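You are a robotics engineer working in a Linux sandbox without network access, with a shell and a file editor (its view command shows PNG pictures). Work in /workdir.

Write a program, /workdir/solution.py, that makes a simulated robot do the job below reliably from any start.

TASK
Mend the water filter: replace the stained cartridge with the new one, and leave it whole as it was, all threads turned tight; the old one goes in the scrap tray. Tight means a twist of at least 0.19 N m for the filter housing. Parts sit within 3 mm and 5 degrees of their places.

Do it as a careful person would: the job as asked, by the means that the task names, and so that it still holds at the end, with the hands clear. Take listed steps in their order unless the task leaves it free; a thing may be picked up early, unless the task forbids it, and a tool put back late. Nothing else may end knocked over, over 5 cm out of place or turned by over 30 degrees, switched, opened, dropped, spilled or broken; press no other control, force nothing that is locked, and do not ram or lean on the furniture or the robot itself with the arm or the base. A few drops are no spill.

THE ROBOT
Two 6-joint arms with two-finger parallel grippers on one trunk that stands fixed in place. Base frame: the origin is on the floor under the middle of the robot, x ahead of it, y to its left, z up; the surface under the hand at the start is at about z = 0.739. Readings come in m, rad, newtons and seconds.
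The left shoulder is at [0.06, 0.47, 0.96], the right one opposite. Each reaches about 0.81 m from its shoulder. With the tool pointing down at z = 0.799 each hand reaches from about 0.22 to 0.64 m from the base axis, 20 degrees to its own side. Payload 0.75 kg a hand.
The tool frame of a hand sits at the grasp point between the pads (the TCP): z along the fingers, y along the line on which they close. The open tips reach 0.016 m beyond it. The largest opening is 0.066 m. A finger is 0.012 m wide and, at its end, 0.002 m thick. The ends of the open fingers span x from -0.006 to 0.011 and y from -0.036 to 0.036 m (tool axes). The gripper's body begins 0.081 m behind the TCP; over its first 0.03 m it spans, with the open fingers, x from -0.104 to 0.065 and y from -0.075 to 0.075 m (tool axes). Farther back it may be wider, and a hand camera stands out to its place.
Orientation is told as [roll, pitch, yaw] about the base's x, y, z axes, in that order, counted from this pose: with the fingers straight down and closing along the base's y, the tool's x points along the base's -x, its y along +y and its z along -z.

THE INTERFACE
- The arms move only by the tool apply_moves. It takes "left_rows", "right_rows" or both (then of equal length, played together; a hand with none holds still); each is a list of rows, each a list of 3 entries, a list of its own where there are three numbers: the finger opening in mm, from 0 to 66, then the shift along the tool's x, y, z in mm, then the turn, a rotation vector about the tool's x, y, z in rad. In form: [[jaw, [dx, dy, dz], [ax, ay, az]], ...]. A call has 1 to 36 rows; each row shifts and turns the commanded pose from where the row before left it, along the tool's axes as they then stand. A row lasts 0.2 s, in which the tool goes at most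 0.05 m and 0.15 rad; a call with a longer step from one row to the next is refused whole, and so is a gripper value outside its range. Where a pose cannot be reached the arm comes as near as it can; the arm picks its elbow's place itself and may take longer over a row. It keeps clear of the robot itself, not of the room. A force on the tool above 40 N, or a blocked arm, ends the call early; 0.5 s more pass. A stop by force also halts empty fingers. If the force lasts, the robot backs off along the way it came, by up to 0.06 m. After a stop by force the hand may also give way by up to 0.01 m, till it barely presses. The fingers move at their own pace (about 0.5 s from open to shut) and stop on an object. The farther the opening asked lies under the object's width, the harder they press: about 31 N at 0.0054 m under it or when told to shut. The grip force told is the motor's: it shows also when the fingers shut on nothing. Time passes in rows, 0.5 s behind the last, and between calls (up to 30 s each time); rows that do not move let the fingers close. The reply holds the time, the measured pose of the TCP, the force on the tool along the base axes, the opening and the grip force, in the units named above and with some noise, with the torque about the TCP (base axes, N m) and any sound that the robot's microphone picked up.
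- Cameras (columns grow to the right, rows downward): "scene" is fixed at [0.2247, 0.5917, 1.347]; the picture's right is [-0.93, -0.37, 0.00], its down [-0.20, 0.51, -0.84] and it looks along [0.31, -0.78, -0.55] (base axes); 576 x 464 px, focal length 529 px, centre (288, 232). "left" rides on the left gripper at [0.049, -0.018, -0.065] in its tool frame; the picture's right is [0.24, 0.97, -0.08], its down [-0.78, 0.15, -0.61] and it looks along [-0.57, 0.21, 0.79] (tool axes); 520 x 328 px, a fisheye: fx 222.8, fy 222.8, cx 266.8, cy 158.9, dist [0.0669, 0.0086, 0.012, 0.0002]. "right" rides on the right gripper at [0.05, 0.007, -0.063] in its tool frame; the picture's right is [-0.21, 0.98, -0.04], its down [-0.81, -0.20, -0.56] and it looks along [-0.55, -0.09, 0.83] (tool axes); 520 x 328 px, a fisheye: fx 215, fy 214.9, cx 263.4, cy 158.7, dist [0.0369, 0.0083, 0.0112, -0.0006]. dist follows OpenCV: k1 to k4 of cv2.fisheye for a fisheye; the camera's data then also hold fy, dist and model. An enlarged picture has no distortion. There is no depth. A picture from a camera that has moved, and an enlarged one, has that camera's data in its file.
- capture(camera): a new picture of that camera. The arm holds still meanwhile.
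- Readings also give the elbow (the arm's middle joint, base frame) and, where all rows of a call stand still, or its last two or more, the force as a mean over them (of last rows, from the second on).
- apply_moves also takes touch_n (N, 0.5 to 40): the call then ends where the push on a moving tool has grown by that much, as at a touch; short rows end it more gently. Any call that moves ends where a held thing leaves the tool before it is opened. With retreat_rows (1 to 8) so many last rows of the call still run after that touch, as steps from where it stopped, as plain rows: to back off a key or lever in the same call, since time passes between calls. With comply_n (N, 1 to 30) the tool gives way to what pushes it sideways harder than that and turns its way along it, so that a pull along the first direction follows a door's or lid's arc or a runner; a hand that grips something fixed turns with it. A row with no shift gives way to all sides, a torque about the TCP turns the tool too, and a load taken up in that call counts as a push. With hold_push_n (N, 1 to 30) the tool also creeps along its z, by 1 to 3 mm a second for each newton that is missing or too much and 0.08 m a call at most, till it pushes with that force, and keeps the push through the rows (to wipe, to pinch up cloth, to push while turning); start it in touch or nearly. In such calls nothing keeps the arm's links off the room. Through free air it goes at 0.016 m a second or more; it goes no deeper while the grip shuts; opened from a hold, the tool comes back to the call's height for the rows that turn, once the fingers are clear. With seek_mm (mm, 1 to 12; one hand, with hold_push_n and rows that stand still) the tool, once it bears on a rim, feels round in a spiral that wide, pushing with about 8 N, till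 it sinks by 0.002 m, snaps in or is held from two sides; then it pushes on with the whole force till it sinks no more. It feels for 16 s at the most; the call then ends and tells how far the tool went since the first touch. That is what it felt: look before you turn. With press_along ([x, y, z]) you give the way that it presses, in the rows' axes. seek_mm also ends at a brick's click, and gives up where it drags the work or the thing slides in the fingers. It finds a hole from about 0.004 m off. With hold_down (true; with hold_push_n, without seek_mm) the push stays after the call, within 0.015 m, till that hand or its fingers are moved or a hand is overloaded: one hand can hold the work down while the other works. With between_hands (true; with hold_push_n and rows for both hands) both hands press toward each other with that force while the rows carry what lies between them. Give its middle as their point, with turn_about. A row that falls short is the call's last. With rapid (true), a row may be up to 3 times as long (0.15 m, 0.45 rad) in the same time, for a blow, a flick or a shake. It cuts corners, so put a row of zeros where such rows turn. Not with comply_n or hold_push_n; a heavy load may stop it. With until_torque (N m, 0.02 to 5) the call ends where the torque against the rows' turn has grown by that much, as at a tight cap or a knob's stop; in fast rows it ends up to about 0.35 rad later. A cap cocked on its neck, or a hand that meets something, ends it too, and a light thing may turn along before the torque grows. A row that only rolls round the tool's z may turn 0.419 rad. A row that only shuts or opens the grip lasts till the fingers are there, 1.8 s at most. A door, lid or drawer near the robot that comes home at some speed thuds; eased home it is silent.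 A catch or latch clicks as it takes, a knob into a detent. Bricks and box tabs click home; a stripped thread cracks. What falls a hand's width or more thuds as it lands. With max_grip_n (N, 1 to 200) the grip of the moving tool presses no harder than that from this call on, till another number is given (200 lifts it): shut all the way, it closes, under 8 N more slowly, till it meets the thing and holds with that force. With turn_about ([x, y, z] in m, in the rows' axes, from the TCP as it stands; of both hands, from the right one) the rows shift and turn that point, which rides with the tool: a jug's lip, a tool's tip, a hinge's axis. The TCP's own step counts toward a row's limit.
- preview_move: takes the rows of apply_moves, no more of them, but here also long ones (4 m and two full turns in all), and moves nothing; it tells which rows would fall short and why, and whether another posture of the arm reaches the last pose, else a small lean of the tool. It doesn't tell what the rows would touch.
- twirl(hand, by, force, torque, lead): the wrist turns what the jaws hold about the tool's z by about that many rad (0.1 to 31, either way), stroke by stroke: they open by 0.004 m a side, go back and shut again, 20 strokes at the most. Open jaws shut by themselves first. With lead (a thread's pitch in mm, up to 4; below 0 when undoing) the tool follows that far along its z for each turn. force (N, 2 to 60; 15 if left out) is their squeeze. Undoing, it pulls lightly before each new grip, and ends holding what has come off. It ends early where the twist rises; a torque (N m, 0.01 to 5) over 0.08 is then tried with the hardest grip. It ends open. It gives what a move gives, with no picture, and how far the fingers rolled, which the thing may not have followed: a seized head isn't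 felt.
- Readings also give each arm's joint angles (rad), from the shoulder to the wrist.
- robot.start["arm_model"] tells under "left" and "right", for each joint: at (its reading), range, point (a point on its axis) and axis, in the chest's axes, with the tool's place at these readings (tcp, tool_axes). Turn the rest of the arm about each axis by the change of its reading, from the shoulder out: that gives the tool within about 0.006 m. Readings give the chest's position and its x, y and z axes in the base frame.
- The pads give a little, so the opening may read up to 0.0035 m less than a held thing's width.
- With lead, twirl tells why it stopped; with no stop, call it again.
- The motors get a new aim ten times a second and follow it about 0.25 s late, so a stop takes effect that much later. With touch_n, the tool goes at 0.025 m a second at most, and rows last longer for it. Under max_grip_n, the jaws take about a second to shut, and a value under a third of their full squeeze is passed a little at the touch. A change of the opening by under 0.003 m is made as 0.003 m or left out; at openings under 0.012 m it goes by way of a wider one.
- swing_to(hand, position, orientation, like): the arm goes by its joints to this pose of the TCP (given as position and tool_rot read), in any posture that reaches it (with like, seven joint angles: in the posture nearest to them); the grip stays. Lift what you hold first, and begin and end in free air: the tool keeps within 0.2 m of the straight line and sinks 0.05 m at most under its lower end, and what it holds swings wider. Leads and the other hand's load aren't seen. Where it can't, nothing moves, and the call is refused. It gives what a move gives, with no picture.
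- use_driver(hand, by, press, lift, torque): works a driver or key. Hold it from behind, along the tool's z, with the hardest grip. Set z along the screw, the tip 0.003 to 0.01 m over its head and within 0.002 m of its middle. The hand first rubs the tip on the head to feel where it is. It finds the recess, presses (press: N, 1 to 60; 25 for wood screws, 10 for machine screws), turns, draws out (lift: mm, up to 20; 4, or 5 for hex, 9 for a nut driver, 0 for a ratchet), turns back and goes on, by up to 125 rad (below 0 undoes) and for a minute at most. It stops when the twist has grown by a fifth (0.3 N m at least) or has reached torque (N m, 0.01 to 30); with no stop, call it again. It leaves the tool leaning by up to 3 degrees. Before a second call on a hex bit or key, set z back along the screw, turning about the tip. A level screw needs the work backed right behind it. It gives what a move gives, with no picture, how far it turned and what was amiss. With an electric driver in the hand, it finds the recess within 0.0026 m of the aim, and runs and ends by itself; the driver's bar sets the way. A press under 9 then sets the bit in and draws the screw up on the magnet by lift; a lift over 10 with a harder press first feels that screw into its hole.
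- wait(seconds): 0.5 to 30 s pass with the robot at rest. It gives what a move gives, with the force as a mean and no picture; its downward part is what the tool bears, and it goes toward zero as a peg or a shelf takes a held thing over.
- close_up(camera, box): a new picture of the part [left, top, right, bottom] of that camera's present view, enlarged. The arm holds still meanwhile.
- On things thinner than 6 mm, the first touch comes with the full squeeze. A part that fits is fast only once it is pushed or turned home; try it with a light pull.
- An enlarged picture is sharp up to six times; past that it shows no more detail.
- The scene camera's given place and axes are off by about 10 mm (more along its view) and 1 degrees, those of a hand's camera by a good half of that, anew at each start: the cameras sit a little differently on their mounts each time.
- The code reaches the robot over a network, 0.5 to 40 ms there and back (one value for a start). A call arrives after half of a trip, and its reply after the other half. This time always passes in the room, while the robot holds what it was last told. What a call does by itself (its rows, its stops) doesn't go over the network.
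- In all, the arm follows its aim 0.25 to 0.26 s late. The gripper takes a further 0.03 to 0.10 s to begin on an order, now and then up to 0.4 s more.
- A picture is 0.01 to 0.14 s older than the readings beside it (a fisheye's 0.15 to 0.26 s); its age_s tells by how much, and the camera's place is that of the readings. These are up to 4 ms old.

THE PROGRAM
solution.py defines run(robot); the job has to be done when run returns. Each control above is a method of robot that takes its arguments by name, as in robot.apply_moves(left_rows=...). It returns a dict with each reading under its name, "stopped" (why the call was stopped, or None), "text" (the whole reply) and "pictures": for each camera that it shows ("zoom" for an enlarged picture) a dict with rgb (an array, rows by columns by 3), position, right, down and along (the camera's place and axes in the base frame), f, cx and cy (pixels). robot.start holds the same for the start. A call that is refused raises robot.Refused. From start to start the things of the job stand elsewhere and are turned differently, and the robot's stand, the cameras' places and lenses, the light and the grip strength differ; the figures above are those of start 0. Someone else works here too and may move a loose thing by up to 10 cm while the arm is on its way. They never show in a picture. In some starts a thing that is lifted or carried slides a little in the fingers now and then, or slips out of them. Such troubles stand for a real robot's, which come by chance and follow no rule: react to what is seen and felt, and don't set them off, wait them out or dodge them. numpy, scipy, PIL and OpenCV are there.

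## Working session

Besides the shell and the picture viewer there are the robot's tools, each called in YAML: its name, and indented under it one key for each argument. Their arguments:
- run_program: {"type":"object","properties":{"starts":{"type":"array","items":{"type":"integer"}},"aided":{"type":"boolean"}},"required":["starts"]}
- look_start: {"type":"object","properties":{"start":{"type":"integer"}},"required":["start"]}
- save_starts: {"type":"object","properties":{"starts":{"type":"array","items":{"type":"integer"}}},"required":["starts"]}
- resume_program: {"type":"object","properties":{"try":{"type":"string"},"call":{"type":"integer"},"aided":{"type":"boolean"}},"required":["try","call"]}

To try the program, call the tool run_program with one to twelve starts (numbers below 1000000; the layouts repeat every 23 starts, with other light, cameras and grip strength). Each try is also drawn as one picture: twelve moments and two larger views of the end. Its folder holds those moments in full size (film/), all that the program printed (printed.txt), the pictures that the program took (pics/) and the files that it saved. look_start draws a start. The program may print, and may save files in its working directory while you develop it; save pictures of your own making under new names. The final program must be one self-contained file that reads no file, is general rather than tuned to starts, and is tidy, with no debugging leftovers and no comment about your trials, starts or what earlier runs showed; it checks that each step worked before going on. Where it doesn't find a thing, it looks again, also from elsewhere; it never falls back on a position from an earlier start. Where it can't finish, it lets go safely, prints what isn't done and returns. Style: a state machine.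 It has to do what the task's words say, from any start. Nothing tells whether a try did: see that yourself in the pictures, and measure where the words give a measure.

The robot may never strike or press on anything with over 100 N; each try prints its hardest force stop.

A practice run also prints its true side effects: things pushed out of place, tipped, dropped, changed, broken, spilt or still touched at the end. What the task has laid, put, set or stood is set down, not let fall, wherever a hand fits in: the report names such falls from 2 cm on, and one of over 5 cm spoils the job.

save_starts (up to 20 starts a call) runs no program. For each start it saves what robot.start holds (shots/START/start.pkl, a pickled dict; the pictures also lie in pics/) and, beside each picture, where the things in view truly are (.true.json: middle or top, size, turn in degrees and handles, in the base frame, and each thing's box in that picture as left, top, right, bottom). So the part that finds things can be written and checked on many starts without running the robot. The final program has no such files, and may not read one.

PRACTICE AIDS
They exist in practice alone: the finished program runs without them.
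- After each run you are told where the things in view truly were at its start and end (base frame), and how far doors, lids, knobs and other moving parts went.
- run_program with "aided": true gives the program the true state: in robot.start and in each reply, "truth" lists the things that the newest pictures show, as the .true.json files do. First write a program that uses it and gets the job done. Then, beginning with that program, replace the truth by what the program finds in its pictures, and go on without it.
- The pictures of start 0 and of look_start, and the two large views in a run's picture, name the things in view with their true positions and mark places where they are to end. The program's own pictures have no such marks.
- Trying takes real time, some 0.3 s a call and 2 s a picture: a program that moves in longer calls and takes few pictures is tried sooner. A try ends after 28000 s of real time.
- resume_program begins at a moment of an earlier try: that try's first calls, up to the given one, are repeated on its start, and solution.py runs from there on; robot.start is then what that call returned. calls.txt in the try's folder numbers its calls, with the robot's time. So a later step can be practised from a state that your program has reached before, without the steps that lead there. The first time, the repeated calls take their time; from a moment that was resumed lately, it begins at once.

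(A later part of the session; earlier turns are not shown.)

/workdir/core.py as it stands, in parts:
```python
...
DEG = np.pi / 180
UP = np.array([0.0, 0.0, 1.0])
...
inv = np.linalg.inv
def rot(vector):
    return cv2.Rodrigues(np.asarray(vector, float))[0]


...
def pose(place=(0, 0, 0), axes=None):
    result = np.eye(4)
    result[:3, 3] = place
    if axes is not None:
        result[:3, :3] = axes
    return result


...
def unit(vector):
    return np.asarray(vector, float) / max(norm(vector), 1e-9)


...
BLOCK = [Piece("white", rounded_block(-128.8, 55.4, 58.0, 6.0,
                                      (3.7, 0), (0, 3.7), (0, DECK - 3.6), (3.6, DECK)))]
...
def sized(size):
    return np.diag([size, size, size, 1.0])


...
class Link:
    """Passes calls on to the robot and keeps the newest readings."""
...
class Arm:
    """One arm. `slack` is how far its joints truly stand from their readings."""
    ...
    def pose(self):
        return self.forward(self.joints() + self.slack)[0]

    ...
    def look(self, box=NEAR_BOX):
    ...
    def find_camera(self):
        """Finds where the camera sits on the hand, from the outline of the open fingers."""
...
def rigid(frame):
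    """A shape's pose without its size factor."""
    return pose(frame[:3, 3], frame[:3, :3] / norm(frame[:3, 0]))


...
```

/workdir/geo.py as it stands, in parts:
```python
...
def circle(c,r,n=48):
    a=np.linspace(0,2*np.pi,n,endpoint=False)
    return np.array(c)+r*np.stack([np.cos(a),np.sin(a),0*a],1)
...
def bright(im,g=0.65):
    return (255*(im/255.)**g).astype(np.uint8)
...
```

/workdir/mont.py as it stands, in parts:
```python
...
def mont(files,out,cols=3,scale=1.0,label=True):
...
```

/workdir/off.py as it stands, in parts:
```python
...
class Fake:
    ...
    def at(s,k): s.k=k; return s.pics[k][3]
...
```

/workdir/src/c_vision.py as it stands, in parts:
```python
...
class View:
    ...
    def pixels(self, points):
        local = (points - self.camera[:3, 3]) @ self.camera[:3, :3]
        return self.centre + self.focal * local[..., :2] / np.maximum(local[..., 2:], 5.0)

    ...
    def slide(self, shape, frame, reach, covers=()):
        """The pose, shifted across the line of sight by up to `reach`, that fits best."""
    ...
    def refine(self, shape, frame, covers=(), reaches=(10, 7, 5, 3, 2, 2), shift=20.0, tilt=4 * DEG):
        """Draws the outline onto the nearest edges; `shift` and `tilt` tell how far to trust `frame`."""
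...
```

```bash
cd /workdir && cat exp.py solution.py dev.py off.py
```

```text
import sys; sys.path.insert(0,'/workdir')
from dev import Rec
from core import *
import pickle
np.set_printoptions(precision=2,suppress=True,linewidth=170)
class X:
    def __init__(s,robot):
        s.rb=Rec(robot); s.link=Link(s.rb); s.A=Arm(s.link,'right'); s.L=Arm(s.link,'left'); s.size=1.03
    def truth(s,n):
        for _,_,o in s.rb.log[::-1]:
            for t in o.get('truth',[]):
                if t['name']==n: return t
    def survey(s):
        A,L=s.A,s.L
        L.move(pose((340,220,1060),pointing(-0.3,0.3)))
        A.move(pose((330,-170,1080),pointing(0,0.3)))
        assert A.find_camera() and L.find_camera()
        v=A.look(WIDE_BOX)
        h=find_standing(v,HOUSING,s.size,774,(200,700,-420,150)); b=find_block(v,h.pose); f=v.refine(CLOSED_FILTER,b.pose,reaches=(4,3,2,2))
        S=[(A.joints(),rigid(inv(f.pose)@v.camera))]; v0=v
        for d,yaw,lean in (((-40,-30,110),.4,.2),((-50,0,60),-.2,.2),((0,-40,60),.9,.1),((0,0,45),.5,0)):
            F,size,A.slack=calibrate(A,S,f.pose,s.size) if len(S)>1 else (pose(f.pose[:3,3],rot(UP*bearing(f.pose[:3,0]))),s.size,A.slack)
            A.move(pose(F[:3,3]+UP*163*size+d,pointing(yaw,lean)))
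            v=A.look(); x,y,z=F[:3,3]
            h=find_standing(v,HOUSING,size,z+34,(x-100,x+100,y-100,y+100))
            g=h.pose@pose(-UP*DECK,rot(UP*(bearing(F[:3,0])-bearing(h.pose[:3,0]))))
            f=v.refine(CLOSED_FILTER,g); S.append((A.joints(),rigid(inv(f.pose)@v.camera)))
        s.F,s.size,A.slack=calibrate(A,S,f.pose,s.size); s.mean=A.slack.copy()
        t=s.truth('water filter');h=s.truth('filter housing')
        v0.camera=rigid(s.F@sized(s.size)@S[0][1]); c=find_standing(v0,CARTRIDGE,s.size,s.F[2,3],(180,700,-480,150)); s.new=c.pose
        print('F',s.F[:3,3],bearing(s.F[:3,0])/DEG,'size',s.size,'slack',A.slack/DEG,'true',h['centre'][:2],t['foot_top_z'][0],t['yaw'],(t['size'][0]+t['size'][2]+h['size'][2])/.5505,'new',c.pose[:3,3])
    def fix(s,shape=CLOSED_FILTER,reach=15):
        A=s.A; v=A.look(); g=v.slide(shape,s.F@sized(s.size),reach); f=v.refine(shape,g)
        if not f.good(): print('bad fix',f.shares,f.counts)
        A.correct(s.F@inv(rigid(f.pose))@A.pose()); return A.pose()
    def show(s,tag,r=None,A=None):
        A=A or s.A
        print(tag,s.link.readings['t'],'p',A.pose()[:3,3]-s.F[:3,3],'f',A.read('force'),'tq',A.read('torque'),'o',round(A.opening(),1),A.read('grip_force'),'q6',round(A.joints()[5],2),
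          '' if r is None else [l for l in r['text'].split('\n') if not l.startswith(('left_','right_','chest','t:'))])
    def tr(s,*names):
        for n in names:
            t=s.truth(n); print('   true',n,t['centre'],t['yaw'],t['tilt'],t['foot_top_z'])
    def settle(s,goal,A=None):
        A=A or s.A
        q=A.joints(); g=A.solve(goal,q+A.slack)-A.slack
        back=g-np.array([1.2,3.0,1.6,1.5,-2.0,1.5])*DEG
        return A.follow([q,(q+back)/2,back,back]+[back+(g-back)*k for k in (.3,.55,.7,.8,.87,.93,.97,1,1)])
    def servo(s,goal,shape=CLOSED_FILTER,tol=0.8,n=4):
        for i in range(n):
            s.settle(goal);p=s.fix(shape);e=inv(goal)@p;a=rotvec(e[:3,:3])/DEG
            print('  servo',e[:3,3],a)
            if norm(e[:2,3])<tol and norm(a[:2])<.6: break
    def roll(s,to,step=.3):
        A=s.A;d=to-A.joints()[5];n=int(abs(d)/step)+1
        return A.play([[A.jaw,[0,0,0],[0,0,d/n]]]*n)
    def lower(s,depth,step=3,lag=4):
        A=s.A;p0=A.pose();route=[A.joints()];done=0
        while done<depth:
            done+=step;q=A.solve(raised(p0,-done),route[-1]+A.slack)-A.slack;A.follow([route[-1],q]);route.append(q)
            l=A.pose()[2,3]-p0[2,3]+done;print(f'{done}:{l:.1f}/{A.read("force")[2]}',end=' ')
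            if l>lag: break
        print()
    def lean(s,hand,pivot):
        A=s.A;ax=np.cross(unit((pivot-A.shoulder)*(1,1,0)),UP)
        for a in np.arange(0,25,.25)*DEG:
            h=about(pivot,rot(ax*a))@hand
            if norm(carry(h,-UP*200)-A.shoulder)<595: break
        return h
import sys; sys.path.insert(0,'/workdir')
from exp import *
def run(robot):
    x=X(robot);A=x.A
    try:
        x.survey();x.fix();S=x.size;O=x.F[:3,3]
        top=O+UP*163.3*S;yaw=bearing(top-A.shoulder);R=pointing(yaw)
        A.move(pose(top+UP*30,R));x.roll(2.9)
        R2=pointing(bearing(-A.pose()[:3,0]));g=pose(top-R2[:,0]*0.5,R2)
        x.fix(reach=25);x.servo(raised(g,26))
        r=A.move(raised(g,-10),pace=4);x.show('down',r);print((inv(g)@x.fix())[:3,3])
        for to in (-2.9,-2.9,0):
            r=A.set_jaw(0,max_grip_n=25);x.show('grip')
            for t in np.arange(1.45,to-.01,-1.45):
                r=x.roll(t,.2);x.show('roll')
            A.look();x.tr('filter housing','water filter')
            if to: A.set_jaw(66);x.roll(2.9)
        p=x.fix(BLOCK);cap=O+UP*143*S
        A.move(raised(p,20),pace=4);x.show('up');A.look();x.tr('filter housing','water filter')
        A.move(*[x.lean(raised(p,h),cap) for h in range(30,151,10)],pace=6);x.show('up');A.look();x.tr('filter housing','water filter','centring cap')
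        spot=np.array([330,-330,O[2]]);d=pose(spot-O)@about(O,rot(UP*(bearing(spot-A.shoulder)-yaw)))@p
        A.move(raised(d,150),raised(d,-10));A.look();x.lower(45);A.look();A.set_jaw(66);A.move(raised(d,10),pace=5);A.look();x.tr('filter housing');A.move(raised(d,80))
        def around(h):
            for d,y,lean in (((-100,0,h+30),0,0),((-120,-60,h),.5,.5),((0,-80,h+20),1.5,0),((0,0,h+30),yaw,0)):
                A.move(pose(O+d,pointing(y,lean)));x.fix(BLOCK,20)
        around(160*S)
        g=pose(cap-R[:,0]*2,R);x.servo(raised(g,36),BLOCK);A.move(raised(g,10),pace=4);A.look()
        A.set_jaw(0,max_grip_n=15);x.show('cap');A.look();A.move(raised(g,50),pace=4);x.show('cap up');A.look();x.tr('centring cap','stained cartridge')
        spot=np.array([290,-220,O[2]]);R3=pointing(bearing(spot-A.shoulder));d=pose(spot+UP*20,R3)
        A.move(raised(d,190),raised(d,25));A.look();x.lower(45);A.look();x.tr('centring cap');A.set_jaw(66);A.move(raised(d,40),pace=5);A.look();x.tr('centring cap');A.move(raised(d,190))
        around(150*S)
        g=pose(O+UP*140*S-R[:,0]*2,R);x.servo(raised(g,26),BLOCK);A.move(raised(g,-10),pace=4);A.look()
        A.set_jaw(0,max_grip_n=20);x.show('cart');A.move(raised(g,30),pace=3);x.show('cart up');A.look();x.tr('water filter','stained cartridge')
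        spot=np.array([300,-30,O[2]]);R3=pointing(bearing(spot-A.shoulder));d=pose(spot+UP*(107*S-10),R3)
        A.move(raised(d,80),raised(d,25));A.look();x.lower(45);A.set_jaw(66);A.move(raised(d,50),pace=5);A.look();x.tr('stained cartridge');A.move(raised(d,100))
        around(150*S)
        A.move(pose(O+UP*110,pointing(0)));A.look()
        u=View(x.rb.start['pictures']['scene']).pixels(np.array([O+UP*35,[290,-220,O[2]+10]]))
        for a,b in u: x.rb.close_up(camera='scene',box=[int(a-45),int(b-36),int(a+45),int(b+36)])
    finally: x.rb.save()
import numpy as np, pickle
from scipy.spatial.transform import Rotation as Rot
R0=np.diag([-1.,1,-1])
def rpy(r,p,y): return Rot.from_euler('xyz',[r,p,y]).as_matrix()@R0
class Rec:
    """records every call and reply"""
    def __init__(s,robot): s.r=robot; s.log=[('start',{},robot.start)]; s.start=robot.start; s.Refused=robot.Refused; s.last=dict(robot.start)
    def __getattr__(s,n):
        def f(**k):
            o=getattr(s.r,n)(**k); s.log.append((n,k,o)); s.last.update(o); return o
        return f
    def save(s): pickle.dump(s.log,open('log.pkl','wb'))
class Arm:
    def __init__(s,rb,side): s.rb=rb; s.side=side; s.jaw=66
    @property
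    def p(s): return np.array(s.rb.last[s.side+'_position'])
    @property
    def R(s): return rpy(*s.rb.last[s.side+'_tool_rot'])
    def rows(s,p,R,step=0.03,astep=0.12):
        w=Rot.from_matrix(s.R.T@R).as_rotvec(); d=np.array(p)-s.p
        n=max(1,int(np.ceil(max(np.linalg.norm(d)/step,np.linalg.norm(w)/astep))))
        return [[s.jaw,(1000*(s.R@Rot.from_rotvec(w*i/n).as_matrix()).T@d/n).tolist(),(w/n).tolist()] for i in range(n)]
    def play(s,rows,**k):
        for i in range(0,len(rows),36):
            r=s.rb.apply_moves(**{s.side+'_rows':rows[i:i+36]},**k)
            if r['stopped']: print('stopped',r['stopped']); break
        return r
    def go(s,p,R=None,it=1,step=0.03,**k):
        R=s.R if R is None else R
        for i in range(it): r=s.play(s.rows(p,R,step),**k)
        return r
    def grip(s,j,**k):
        s.jaw=j; return s.play([[j,[0,0,0],[0,0,0]]],**k)
    def show(s,tag=''):
        l=s.rb.last; print(tag,l['t'],*[l[s.side+'_'+k] for k in('position','tool_rot','force','torque','opening','grip_force')],l['stopped'])
"""offline helpers: replay a logged picture into core.Arm"""
import pickle, numpy as np, cv2
from core import *
from geo import bright
from mont import mont
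np.set_printoptions(precision=2,suppress=True,linewidth=170)
class Fake:
    Refused=KeyError
    def __init__(s,run):
        s.log=pickle.load(open(f'/workdir/runs/{run}/log.pkl','rb'));s.start=s.log[0][2];s.pics=[];last=dict(s.start);s.T={}
        for i,(n,k,o) in enumerate(s.log):
            last.update(o)
            for t in o.get('truth',[]): s.T[t['name']]=t
            if i and o['pictures']: s.pics.append((i,k.get('camera'),dict(last),dict(s.T)))
    def at(s,k): s.k=k; return s.pics[k][3]
    def close_up(s,**k): return s.pics[s.k][2]
def draw(view,items,sc=1,covers=()):
    im=cv2.resize(bright(view.rgb),None,fx=sc,fy=sc,interpolation=cv2.INTER_CUBIC)
    for shape,frame in items:
        for pts,n in view.outline(shape,frame,covers):
            for a in (view.pixels(carry(frame,pts))+.5)*sc-.5: cv2.circle(im,tuple(np.round(a).astype(int)),0 if sc<1.5 else 1,(255,255,0),-1)
    return im
```

```bash
cd /workdir && cat mont.py geo.py t1.py; ls runs runs/009_start0 runs/009_start0/pics | head -100; cat runs/009_start0/printed.txt
```

```text
import sys
from PIL import Image, ImageDraw
def mont(files,out,cols=3,scale=1.0,label=True):
    ims=[Image.open(f).convert('RGB') if isinstance(f,str) else Image.fromarray(f) for f in files]
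    ims=[i.resize((int(i.width*scale),int(i.height*scale)),Image.LANCZOS) for i in ims]
    w=max(i.width for i in ims);h=max(i.height for i in ims)
    rows=(len(ims)+cols-1)//cols
    W=Image.new('RGB',(w*cols,h*rows))
    for k,i in enumerate(ims):
        W.paste(i,(w*(k%cols),h*(k//cols)))
        if label and isinstance(files[k],str): ImageDraw.Draw(W).text((w*(k%cols)+3,h*(k//cols)+3),'/'.join(files[k].split('/')[-3::2]),fill=(255,255,0))
    W.save(out)
if __name__=='__main__':
    mont(sys.argv[4:],sys.argv[1],int(sys.argv[2]),float(sys.argv[3]))
import numpy as np, cv2, json, pickle
def project(p,X):
    X=np.atleast_2d(X)-np.array(p['position'])
    c=np.stack([X@np.array(p['right']),X@np.array(p['down']),X@np.array(p['along'])],1)
    if p.get('model')=='fisheye':
        r=np.hypot(c[:,0],c[:,1])+1e-12; th=np.arctan2(r,c[:,2]); k=p['dist']
        td=th*(1+k[0]*th**2+k[1]*th**4+k[2]*th**6+k[3]*th**8)
        return np.stack([p['cx']+p['f']*td*c[:,0]/r,p['cy']+p['fy']*td*c[:,1]/r],1)
    return np.stack([p['cx']+p['f']*c[:,0]/c[:,2],p['cy']+p.get('fy',p['f'])*c[:,1]/c[:,2]],1)
def circle(c,r,n=48):
    a=np.linspace(0,2*np.pi,n,endpoint=False)
    return np.array(c)+r*np.stack([np.cos(a),np.sin(a),0*a],1)
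def truth(s):
    T={}
    for c in ('scene','left','right'):
        for t in json.load(open(f'/workdir/shots/{s}/pics/000_{c}.true.json'))['things']: T[t['name']]=t
    return T
def bright(im,g=0.65):
    return (255*(im/255.)**g).astype(np.uint8)
def overlay(p,T,sc=1):
    im=bright(p['rgb']).copy()
    if sc!=1: im=cv2.resize(im,None,fx=sc,fy=sc,interpolation=cv2.INTER_CUBIC)
    for n,t in T.items():
        if 'cartridge' in n or 'housing' in n or 'cap' in n:
            for z in t['foot_top_z']:
                uv=project(p,circle([*t['centre'][:2],z],t['size'][0]/2))*sc
                cv2.polylines(im,[np.round(uv*16).astype(np.int32)],True,(255,255,0),1,cv2.LINE_AA,4)
        if n=='scrap tray':
            a=np.radians(t['yaw']);u=np.array([np.cos(a),np.sin(a),0])*t['size'][0]/2;v=np.array([-np.sin(a),np.cos(a),0])*t['size'][1]/2
            c=np.array([*t['centre'][:2],t['foot_top_z'][1]])
            uv=project(p,np.array([c+u+v,c+u-v,c-u-v,c-u+v]))*sc
            cv2.polylines(im,[np.round(uv*16).astype(np.int32)],True,(255,255,0),1,cv2.LINE_AA,4)
    return im
from scipy.spatial.transform import Rotation as Rot
def camR(p):
    M=np.array([p['right'],p['down'],p['along']]).T
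    u,_,v=np.linalg.svd(M); return u@v
def rays(p,uv):
    uv=np.atleast_2d(uv); x=(uv[:,0]-p['cx'])/p['f']; y=(uv[:,1]-p['cy'])/p.get('fy',p['f'])
    if p.get('model')=='fisheye':
        td=np.hypot(x,y)+1e-12; th=td.copy(); k=p['dist']
        for _ in range(12): th=td/(1+k[0]*th**2+k[1]*th**4+k[2]*th**6+k[3]*th**8)
        return np.stack([np.sin(th)*x/td,np.sin(th)*y/td,np.cos(th)],1)
    d=np.stack([x,y,np.ones_like(x)],1); return d/np.linalg.norm(d,axis=1)[:,None]
def fk(m,q,chest=np.array([0,0,0.96])):
    R=np.eye(3);t=np.zeros(3);ax=[];pt=[]
    for i in range(7):
        a=np.array(m['axis'][i]);P=np.array(m['point'][i])
        ax.append(R@a);pt.append(R@P+t+chest)
        Ri=Rot.from_rotvec(a*(q[i]-m['at'][i])).as_matrix()
        t=t+R@(P-Ri@P);R=R@Ri
    return R@np.array(m['tcp'])+t+chest,R@np.array(m['tool_axes']).T,np.array(ax),np.array(pt)
from off import *
import time
ims=[]
for s in range(23,35):
    F=Fake(f'006_start{s}');link=Link(F);A=Arm(link,'right');L=Arm(link,'left')
    F.at(0);a=A.find_camera()
    if not a: ims.append(bright(A.look().rgb)); print(F.T['centring cap'])
    T=F.at(2);v=A.look();t0=time.time()
    h=find_standing(v,HOUSING,1.03,740+34,(200,700,-420,150));c=find_standing(v,CARTRIDGE,1.03,740,(180,700,-480,150))
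    b=h and find_block(v,h.pose)
    print(s,a,[(f.pose[:3,3].round().tolist(),f.shares,f.counts) if f else None for f in (h,c,b)],round(time.time()-t0,1))
    ims.append(draw(v,[(sh,f.pose) for sh,f in ((HOUSING,h),(CARTRIDGE,c),(BLOCK,b)) if f]))
print(v.focal,v.centre)
mont([ims[i] for i in (0,1,4,5,9,11)],'/tmp/a.png',3,1)
runs:
002_start4
003_start4
004_start0
004_start4
004_start7
005_start0
005_start11
005_start2
005_start4
006_start23
006_start24
006_start25
006_start26
006_start27
006_start28
006_start29
006_start30
006_start31
006_start32
006_start33
006_start34
007_start4
007_start7
008_start4
008_start7
009_start0

runs/009_start0:
calls.txt
film
film.png
log.pkl
pics
printed.txt
solution.py

runs/009_start0/pics:
000_left.json
000_left.png
000_right.json
000_right.png
000_scene.json
000_scene.png
003_zoom.json
003_zoom.png
004_zoom.json
004_zoom.png
005_zoom.json
005_zoom.png
008_zoom.json
008_zoom.png
010_zoom.json
010_zoom.png
012_zoom.json
012_zoom.png
015_zoom.json
015_zoom.png
016_zoom.json
016_zoom.png
019_zoom.json
019_zoom.png
022_zoom.json
022_zoom.png
024_zoom.json
024_zoom.png
027_zoom.json
027_zoom.png
034_zoom.json
034_zoom.png
045_zoom.json
045_zoom.png
053_zoom.json
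053_zoom.png
054_zoom.json
054_zoom.png
056_zoom.json
056_zoom.png
059_zoom.json
059_zoom.png
061_zoom.json
061_zoom.png
075_zoom.json
075_zoom.png
078_zoom.json
078_zoom.png
082_zoom.json
082_zoom.png
084_zoom.json
084_zoom.png
087_zoom.json
087_zoom.png
089_zoom.json
089_zoom.png
092_zoom.json
092_zoom.png
094_zoom.json
094_zoom.png
096_zoom.json
096_zoom.png
F [ 455.57 -140.73  732.19] -102.84586769337777 size 1.0041660794489713 slack [ 0.    0.41  0.22 -0.81  0.84  2.69] true [0.458, -0.142] 0.739 -104.0 0.9990917347865578 new [ 533.7  -307.42  733.16]
  servo [ 0.33  1.22 -2.55] [-0.18  0.46  4.94]
  servo [-0.43  0.25  1.97] [ 0.26 -0.12  0.08]
down 24.9 p [ -1.27   0.69 155.79] f [0.4 0.6 1.7] tq [-0.05  0.11 -0.01] o 66.0 0.1 q6 2.89 ["right joints allow a turn about the tool's z of: [0.175, -5.934]"]
[ 0.12 -1.29  7.41]
grip 26.1 p [ -0.94  -1.28 153.09] f [-0.9 -0.2  3. ] tq [ 0.02 -0.11 -0.03] o 57.8 24.4 q6 2.89 
roll 28.2 p [  1.26  -1.57 153.74] f [4.6 3.4 3.8] tq [-0.17  0.19 -0.05] o 57.8 24.5 q6 1.46 
roll 30.4 p [  1.45   0.94 154.57] f [6.2 4.8 5.7] tq [ 0.26  0.31 -0.07] o 57.8 24.8 q6 0.01 
roll 32.5 p [ -0.53   1.54 154.82] f [1.7 1.5 8.6] tq [ 0.03  0.12 -0.08] o 57.8 24.8 q6 -1.45 
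roll 34.6 p [ -1.23  -0.37 155.29] f [-0.7 -2.   9.8] tq [-0.06  0.03 -0.1 ] o 57.8 24.8 q6 -2.9 
   true filter housing [0.458, -0.142, 0.84] -132.0 0 [0.775, 0.905]
   true water filter [0.481, -0.087, 0.835] -104.0 0 [0.739, 0.93]
grip 41.4 p [ -0.94  -1.38 153.19] f [2.  0.5 8.6] tq [-0.05  0.3   0.07] o 57.9 24.5 q6 2.89 
roll 43.5 p [  1.45  -1.87 153.64] f [3.4 2.5 3.8] tq [-0.16  0.17 -0.07] o 57.9 24.4 q6 1.46 
roll 45.7 p [  1.85   1.04 154.37] f [5.1 3.  5.1] tq [ 0.24  0.13 -0.04] o 57.9 24.7 q6 0.0 
roll 47.9 p [ -0.54   1.54 154.71] f [0.7 1.3 7.7] tq [0.01 0.08 0.  ] o 57.9 24.9 q6 -1.45 
roll 50.0 p [ -1.33  -0.48 154.99] f [-2.6 -2.5  8.9] tq [-0.12 -0.16 -0.07] o 57.9 24.1 q6 -2.9 
   true filter housing [0.458, -0.142, 0.843] -162.0 0 [0.778, 0.908]
   true water filter [0.481, -0.087, 0.835] -104.0 0 [0.739, 0.93]
grip 57.0 p [ -1.04  -1.48 152.5 ] f [-1.3 -1.7  0.6] tq [-0.09 -0.26  0.02] o 57.4 25.2 q6 2.9 
roll 59.1 p [  1.16  -2.18 153.26] f [ 1.  -0.9  0.1] tq [ 0.22 -0.33  0.  ] o 57.4 24.7 q6 1.45 
roll 61.2 p [ -0.53  -0.17 153.55] f [ 0.  -1.4  4.2] tq [ 0.15 -0.09 -0.05] o 57.3 24.3 q6 0.01 
   true filter housing [0.456, -0.143, 0.844] 4.0 1 [0.778, 0.91]
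   true water filter [0.481, -0.087, 0.835] -104.0 0 [0.739, 0.93]
up 63.0 p [ -5.09  -3.2  160.43] f [-1.9 -2.  -2.8] tq [ 0.1  -0.02 -0.02] o 57.3 24.6 q6 -0.0 
   true filter housing [0.453, -0.145, 0.851] 5.0 3 [0.785, 0.918]
   true water filter [0.481, -0.087, 0.835] -104.0 0 [0.739, 0.93]
up 69.2 p [ -3.18  -0.87 312.49] f [-4.8 -3.7 -3.9] tq [ 0.07 -0.07 -0.01] o 57.3 24.2 q6 0.01 
   true filter housing [0.456, -0.142, 1.003] 4.0 6 [0.935, 1.072]
   true water filter [0.481, -0.087, 0.835] -104.0 0 [0.739, 0.93]
   true centring cap [0.459, -0.142, 0.882] -105.0 0 [0.871, 0.894]
3:-0.4/0.5 6:-0.5/0.8 9:0.0/0.4 12:-0.3/1.1 15:0.2/0.2 18:-0.7/0.9 21:-0.0/-0.1 24:-0.4/0.4 27:0.1/0.2 30:2.5/6.9 33:4.6/14.2 
   true filter housing [0.341, -0.326, 0.804] -8.0 0 [0.739, 0.869]
  servo [-4.06 -1.66 -4.65] [ 0.04 -0.31  0.62]
  servo [0.39 0.6  1.55] [-0.21  0.14  0.02]
cap 104.7 p [  2.02   2.69 154.26] f [2.2 1.2 8. ] tq [-0.15  0.07  0.  ] o 47.3 14.2 q6 -0.05 
cap up 107.2 p [ -2.27  -0.39 174.1 ] f [ 1.4  0.4 -1.4] tq [ 0.02 -0.09  0.  ] o 47.3 14.6 q6 -0.06 
   true centring cap [0.454, -0.145, 0.903] -105.0 1 [0.891, 0.914]
   true stained cartridge [0.458, -0.142, 0.826] -104.0 0 [0.772, 0.879]
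3:-0.8/0.7 6:-0.9/0.9 9:-1.0/1.7 12:-0.4/0.4 15:-0.4/1.1 18:-0.6/0.7 21:-0.8/1.1 24:-0.4/1.2 27:-1.2/1.8 30:-0.5/1.2 33:-1.1/0.7 36:-0.4/3.1 39:2.2/12.5 42:2.4/12.7 45:3.3/18.4 
   true centring cap [0.301, -0.217, 0.75] -98.0 0 [0.739, 0.762]
   true centring cap [0.301, -0.217, 0.75] -98.0 0 [0.739, 0.762]
  servo [-4.41  1.33 -2.55] [-0.48  0.52  1.35]
  servo [-1.88 -0.73 -2.29] [ 0.07 -0.3  -0.05]
  servo [0.15 0.7  0.69] [ 0.32 -0.17 -0.23]
cart 149.0 p [  0.24   2.32 128.99] f [-1.3 -1.3  0.9] tq [ 0.08 -0.16  0.03] o 39.4 18.8 q6 -0.05 
cart up 152.3 p [ -2.98  -1.25 151.33] f [-0.3  0.9 -2.8] tq [ 0.07 -0.06 -0.03] o 39.3 18.4 q6 -0.06 
   true water filter [0.48, -0.087, 0.835] -105.0 0 [0.739, 0.93]
   true stained cartridge [0.456, -0.144, 0.848] -105.0 4 [0.793, 0.903]
3:-0.4/0.8 6:-0.8/0.9 9:-0.3/0.1 12:0.7/0.6 15:0.4/0.6 18:0.3/0.4 21:0.9/0.6 24:0.5/0.3 27:0.3/0.9 30:1.4/-0.4 33:1.0/-0.1 36:0.8/1.3 39:0.8/0.4 42:0.8/-0.3 45:2.9/1.4 
   true stained cartridge [0.316, -0.02, 0.793] -83.0 0 [0.739, 0.846]
```

View /workdir/runs/009_start0/film.png

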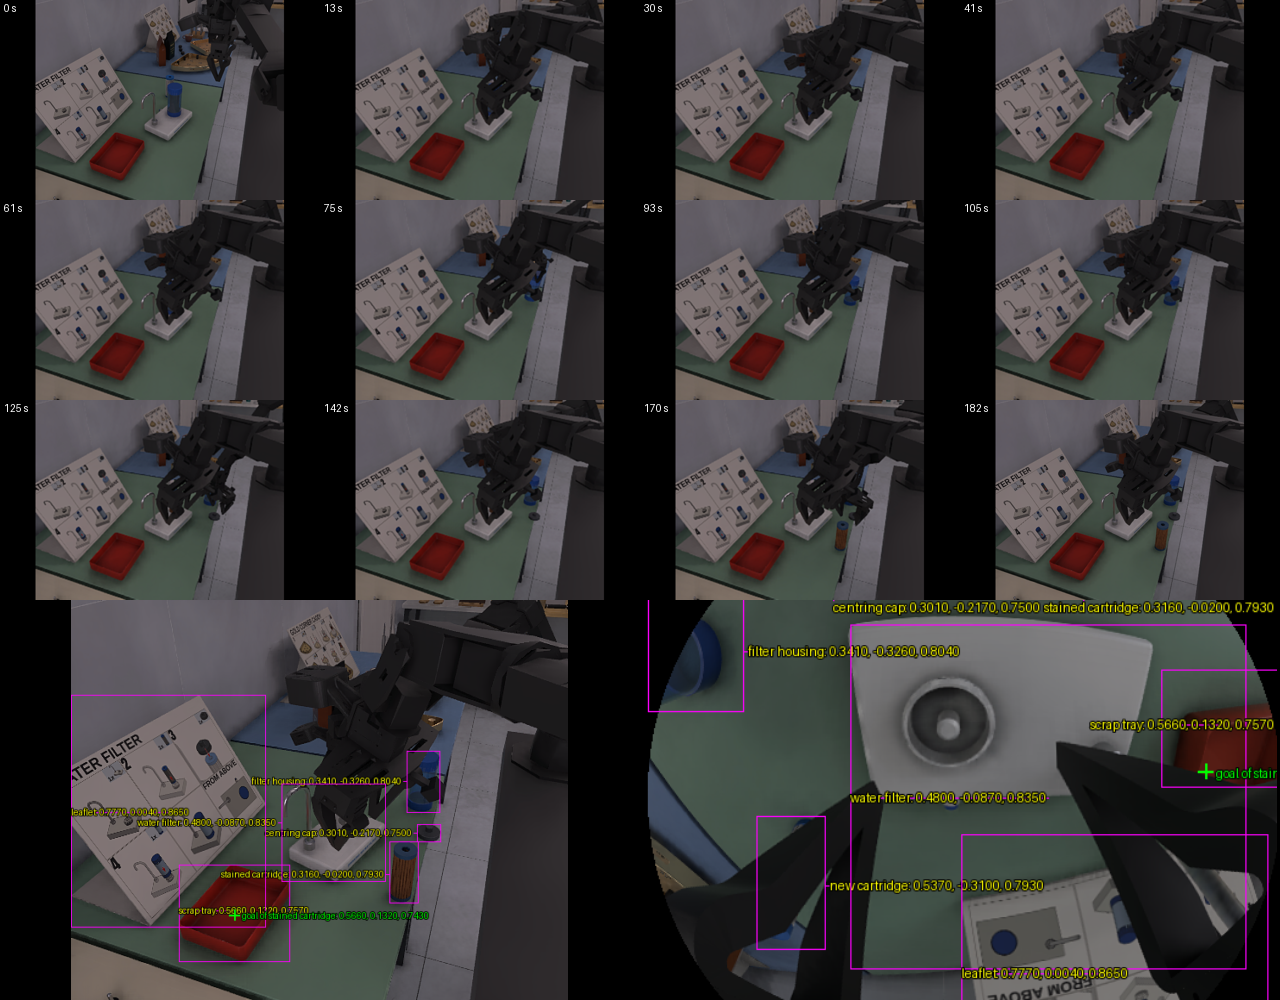

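```bash
cd /workdir && cat > t3.py <<'E'
from off import *
F=Fake('009_start0')
ims=[bright(F.pics[k][2]['pictures']['zoom']['rgb']) for k in range(len(F.pics))]
print([ (k,i.shape) for k,i in enumerate(ims)][:6], len(ims))
for k in range(len(ims)): ims[k]=cv2.putText(ims[k].copy(),str(k),(5,25),0,.8,(255,255,0),2)
mont(ims[17:33],'/tmp/a.png',4,.8)
mont(ims[33:49],'/tmp/b.png',4,.8)
E
python t3.py
```

```text
[(0, (520, 520, 3)), (1, (520, 520, 3)), (2, (520, 520, 3)), (3, (520, 520, 3)), (4, (520, 520, 3)), (5, (520, 520, 3))] 51
```

View /tmp/a.png

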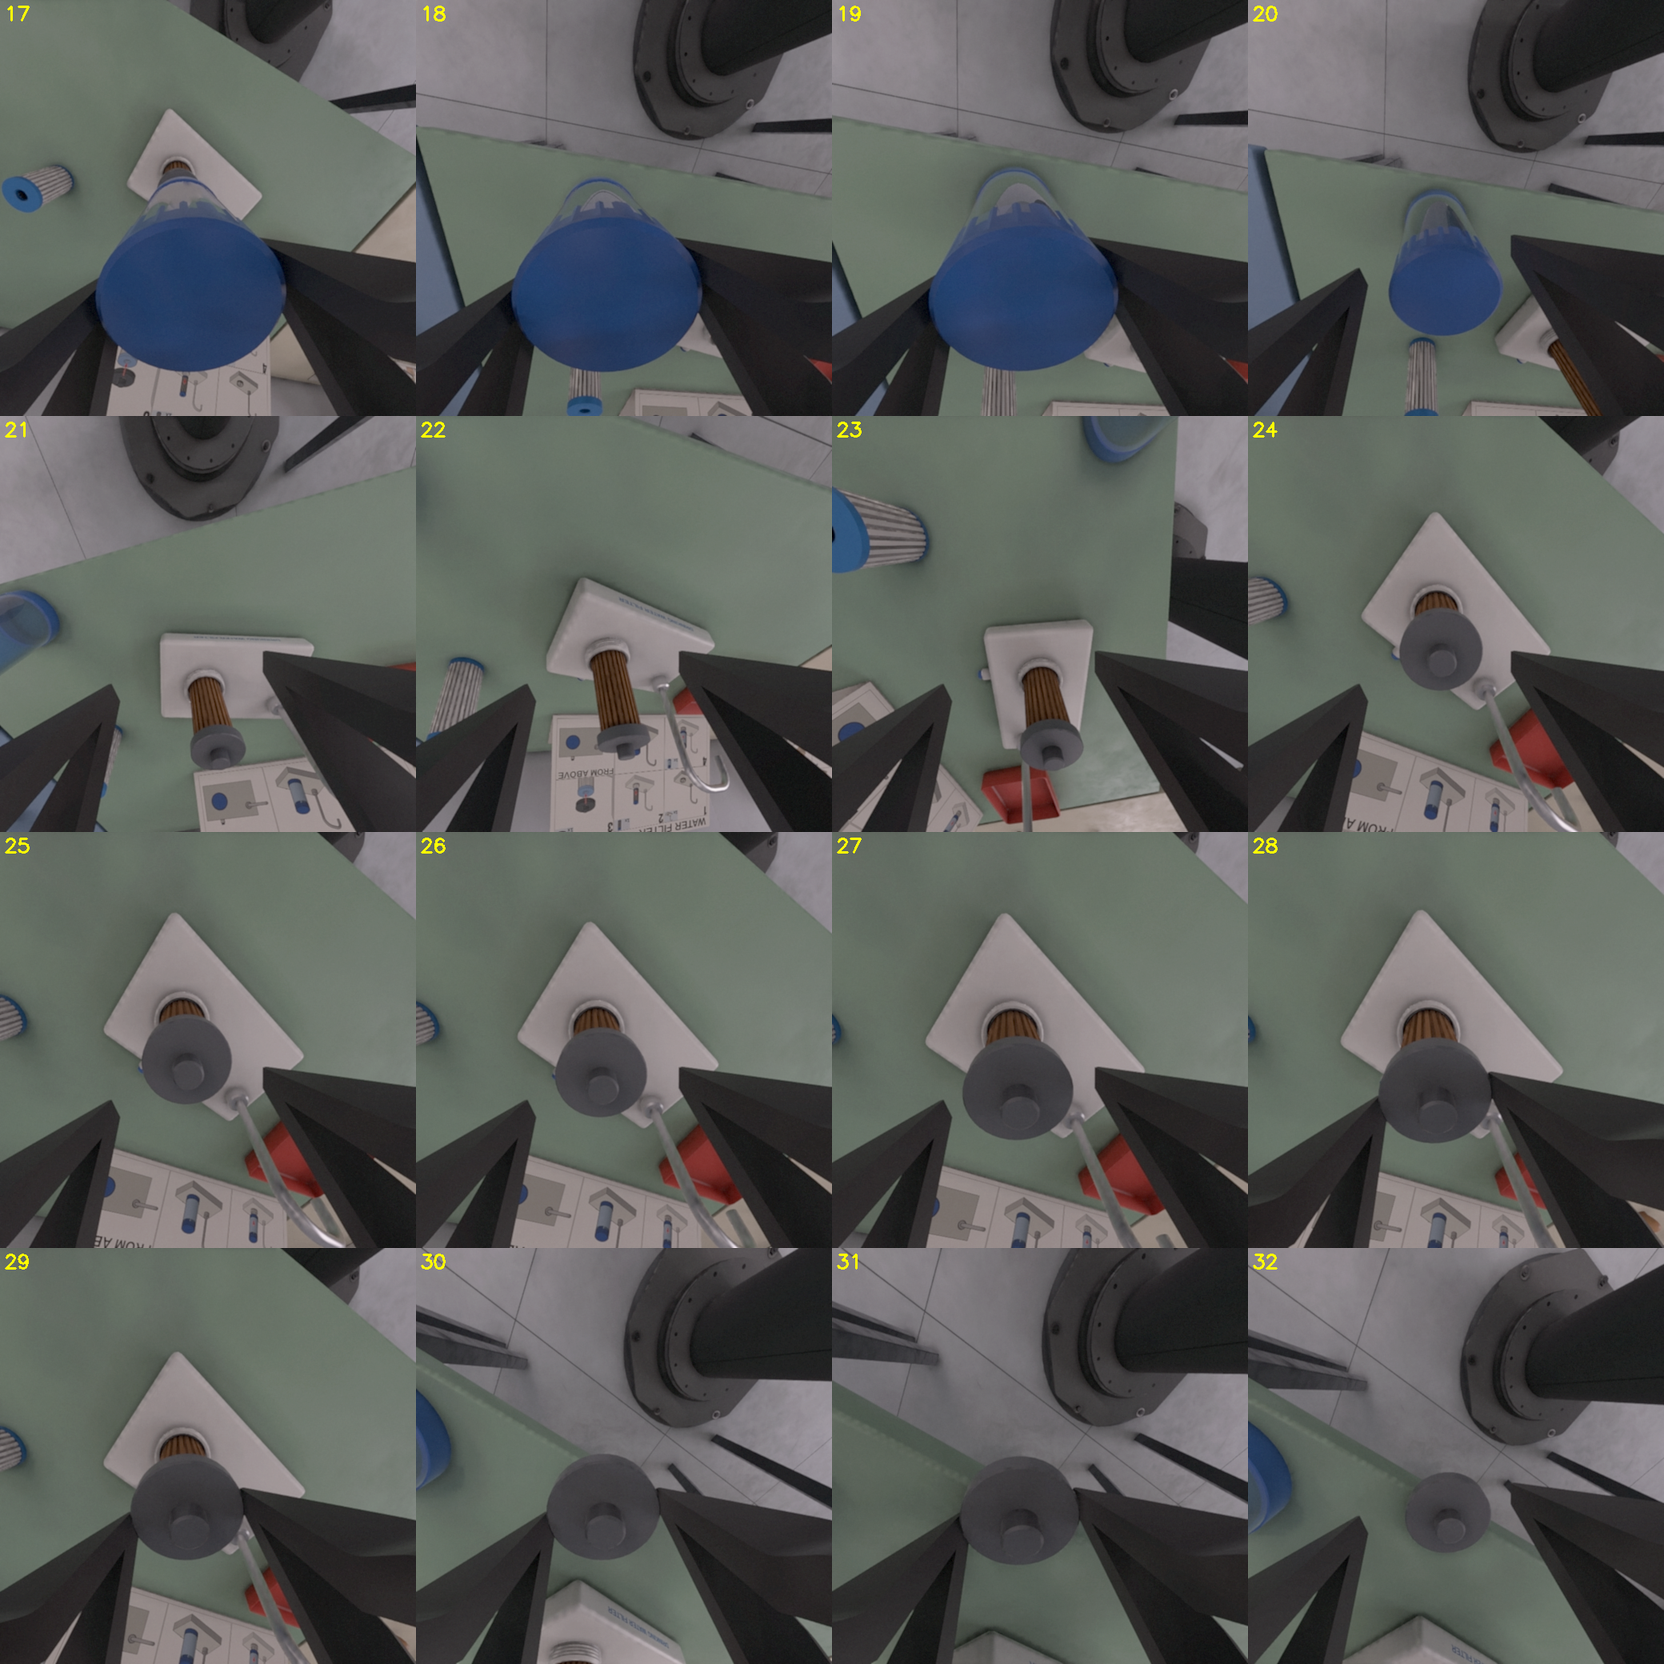

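View /tmp/b.png

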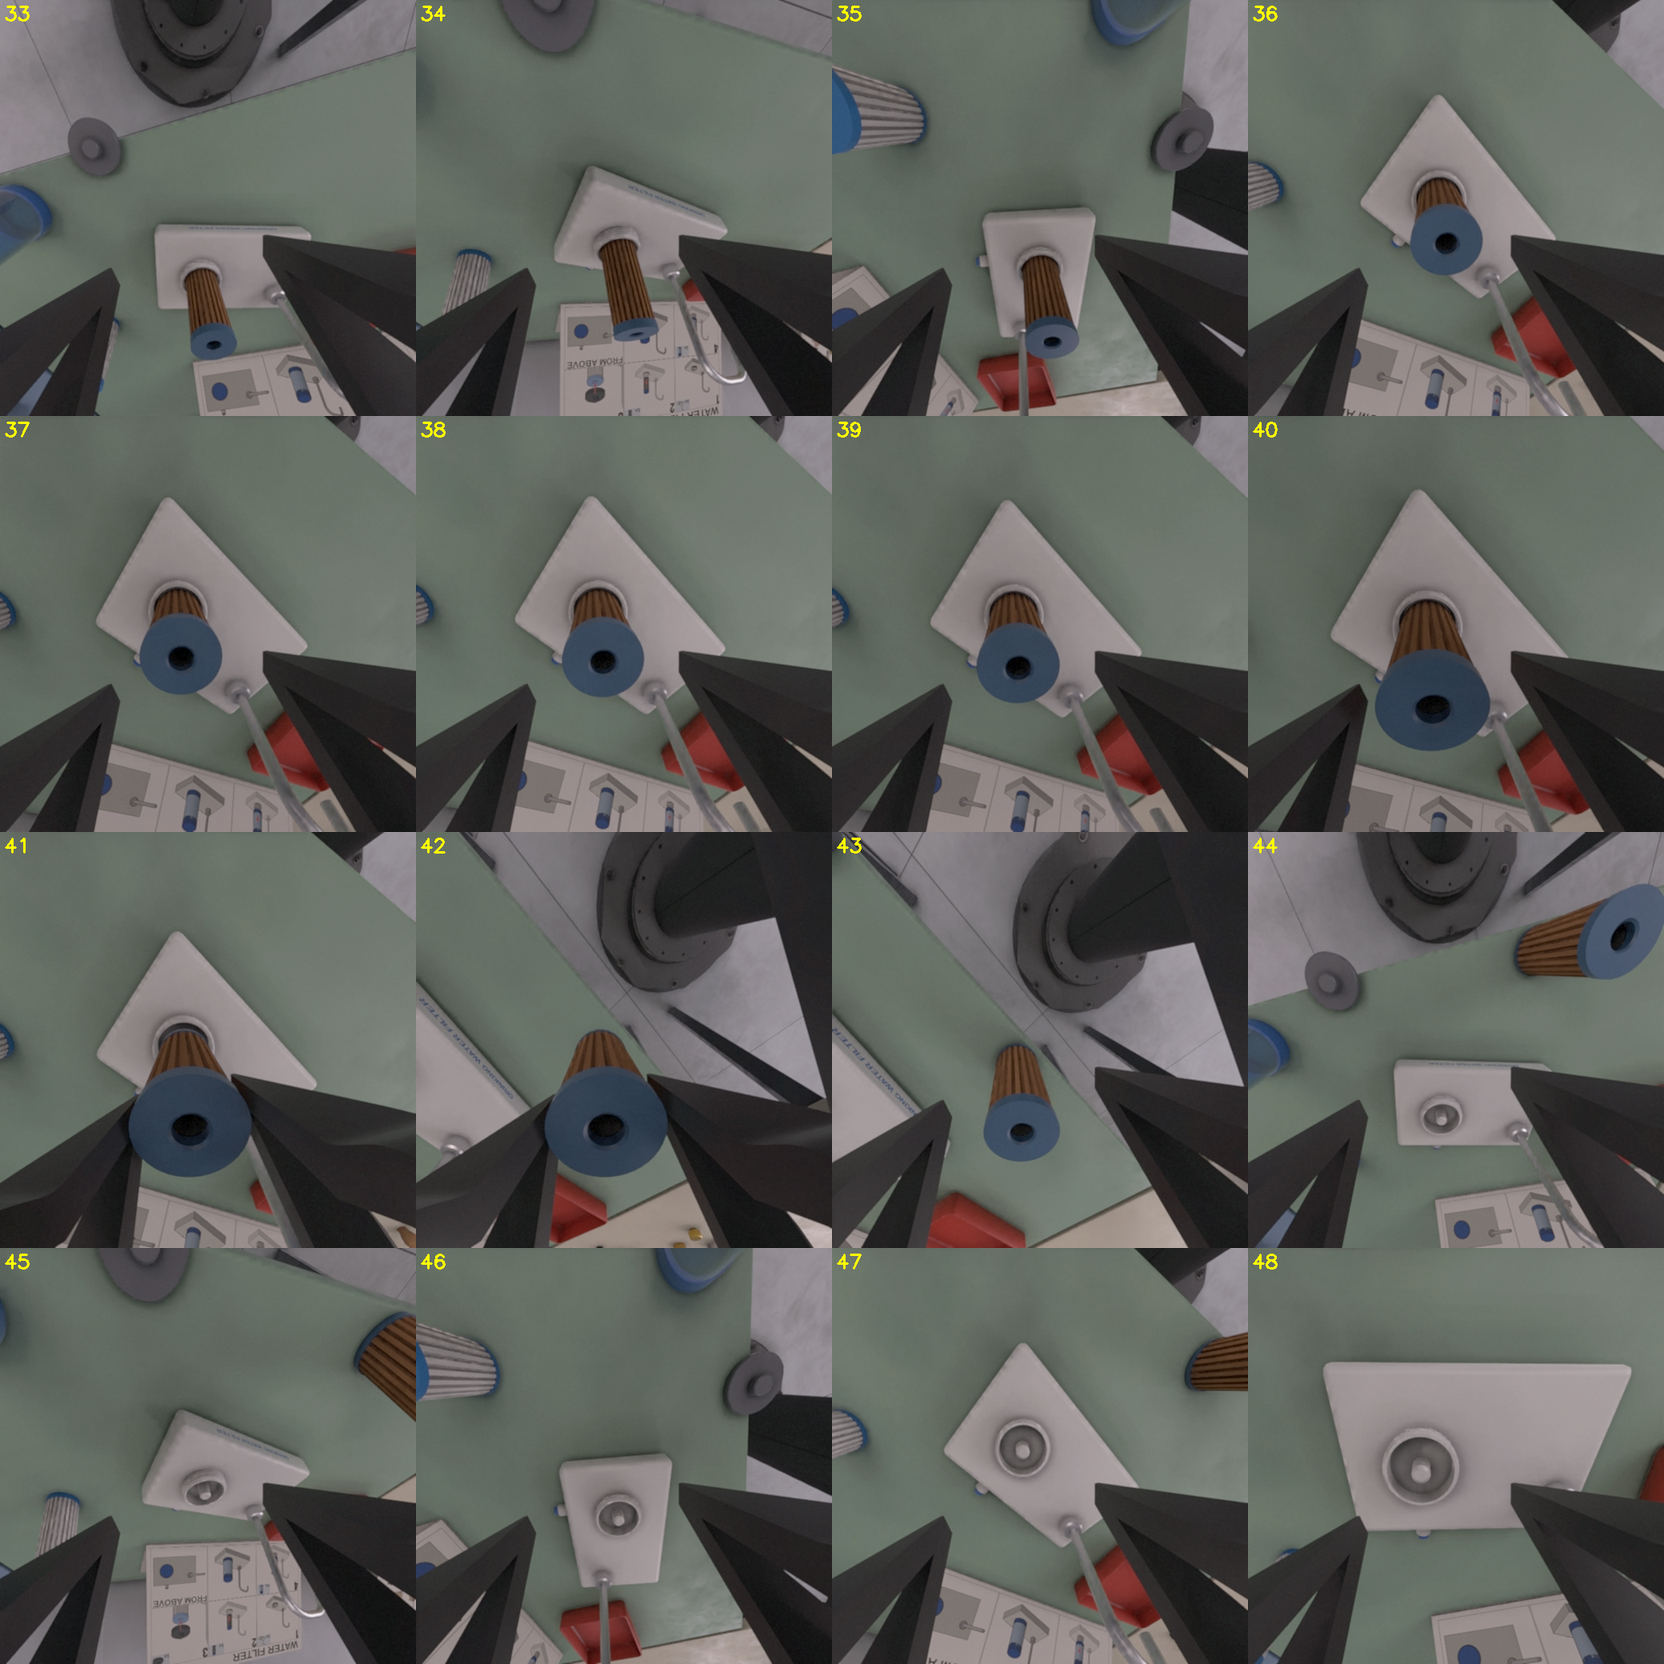

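```bash
cd /workdir && cat > t3.py <<'E'
from off import *
F=Fake('009_start0');link=Link(F);A=Arm(link,'right')
F.at(0);A.find_camera();A.slack=np.array([0,.41,.22,-.81,.84,2.69])*DEG
P=pose((455.57,-140.73,732.19),rot(UP*-102.85*DEG))@sized(1.004)
V={}
for k in [21,22,23,24,25,26,27,28,33,34,35,36,37,40,41,44,45,46,47,48]:
    F.at(k);v=A.look();g=v.slide(BLOCK,P,20);f=v.refine(BLOCK,g);print(k,f.shares,f.counts,f.pose[:3,3])
    v.camera=rigid(inv(f.pose)@v.camera);V[k]=v
pickle.dump(V,open('/tmp/V.pkl','wb'))
def section(v,z0,z1,w=35,sc=7):
    d=unit(v.camera[:3,3]*(1,1,0));t=np.cross(UP,d)
    xs=np.arange(-w,w,1/sc);zs=np.arange(z1,z0,-1/sc)
    pts=xs[None,:,None]*t+zs[:,None,None]*UP
    px=v.pixels(pts).astype(np.float32)
    im=bright(np.clip(cv2.remap(v.rgb,px[...,0],px[...,1],cv2.INTER_CUBIC),0,255)).copy()
    for x in range(-w,w,5):
        for z in range(z0,z1,5): cv2.circle(im,(int((x+w)*sc),int((z1-z)*sc)),2 if x%10==0 and z%10==0 else 1,(255,255,0),-1)
    return im
mont([section(V[k],110,170) for k in (21,22,23)]+[section(V[k],110,170) for k in (33,34,35)]+[section(V[k],10,70) for k in (44,45,46)],'/tmp/a.png',3,1)
E
python t3.py
```

```text
21 [0.86] [115] [ 455.78 -132.96  734.63]
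22 [0.79] [125] [ 458.35 -139.06  737.39]
23 [0.8] [132] [ 453.87 -144.67  733.96]
24 [0.85] [159] [ 455.56 -141.24  734.39]
25 [0.85] [171] [ 455.57 -141.91  734.08]
26 [0.84] [170] [ 455.4  -142.08  734.37]
27 [0.8] [183] [ 455.36 -142.    733.63]
28 [0.79] [182] [ 455.61 -142.57  734.32]
33 [0.89] [117] [ 456.85 -137.36  736.44]
34 [0.79] [125] [ 457.88 -139.39  737.37]
35 [0.79] [131] [ 453.52 -143.58  734.48]
36 [0.88] [163] [ 454.47 -139.28  734.9 ]
37 [0.86] [179] [ 455.63 -142.29  734.13]
40 [0.79] [197] [ 454.1  -143.24  732.73]
41 [0.74] [171] [ 454.33 -142.58  734.89]
44 [0.98] [119] [ 456.91 -143.67  736.73]
45 [0.9] [121] [ 455.16 -139.43  735.44]
46 [0.92] [135] [ 454.26 -144.43  733.18]
47 [0.99] [163] [ 454.14 -138.57  733.53]
48 [1.] [227] [ 453.83 -143.29  732.21]
```

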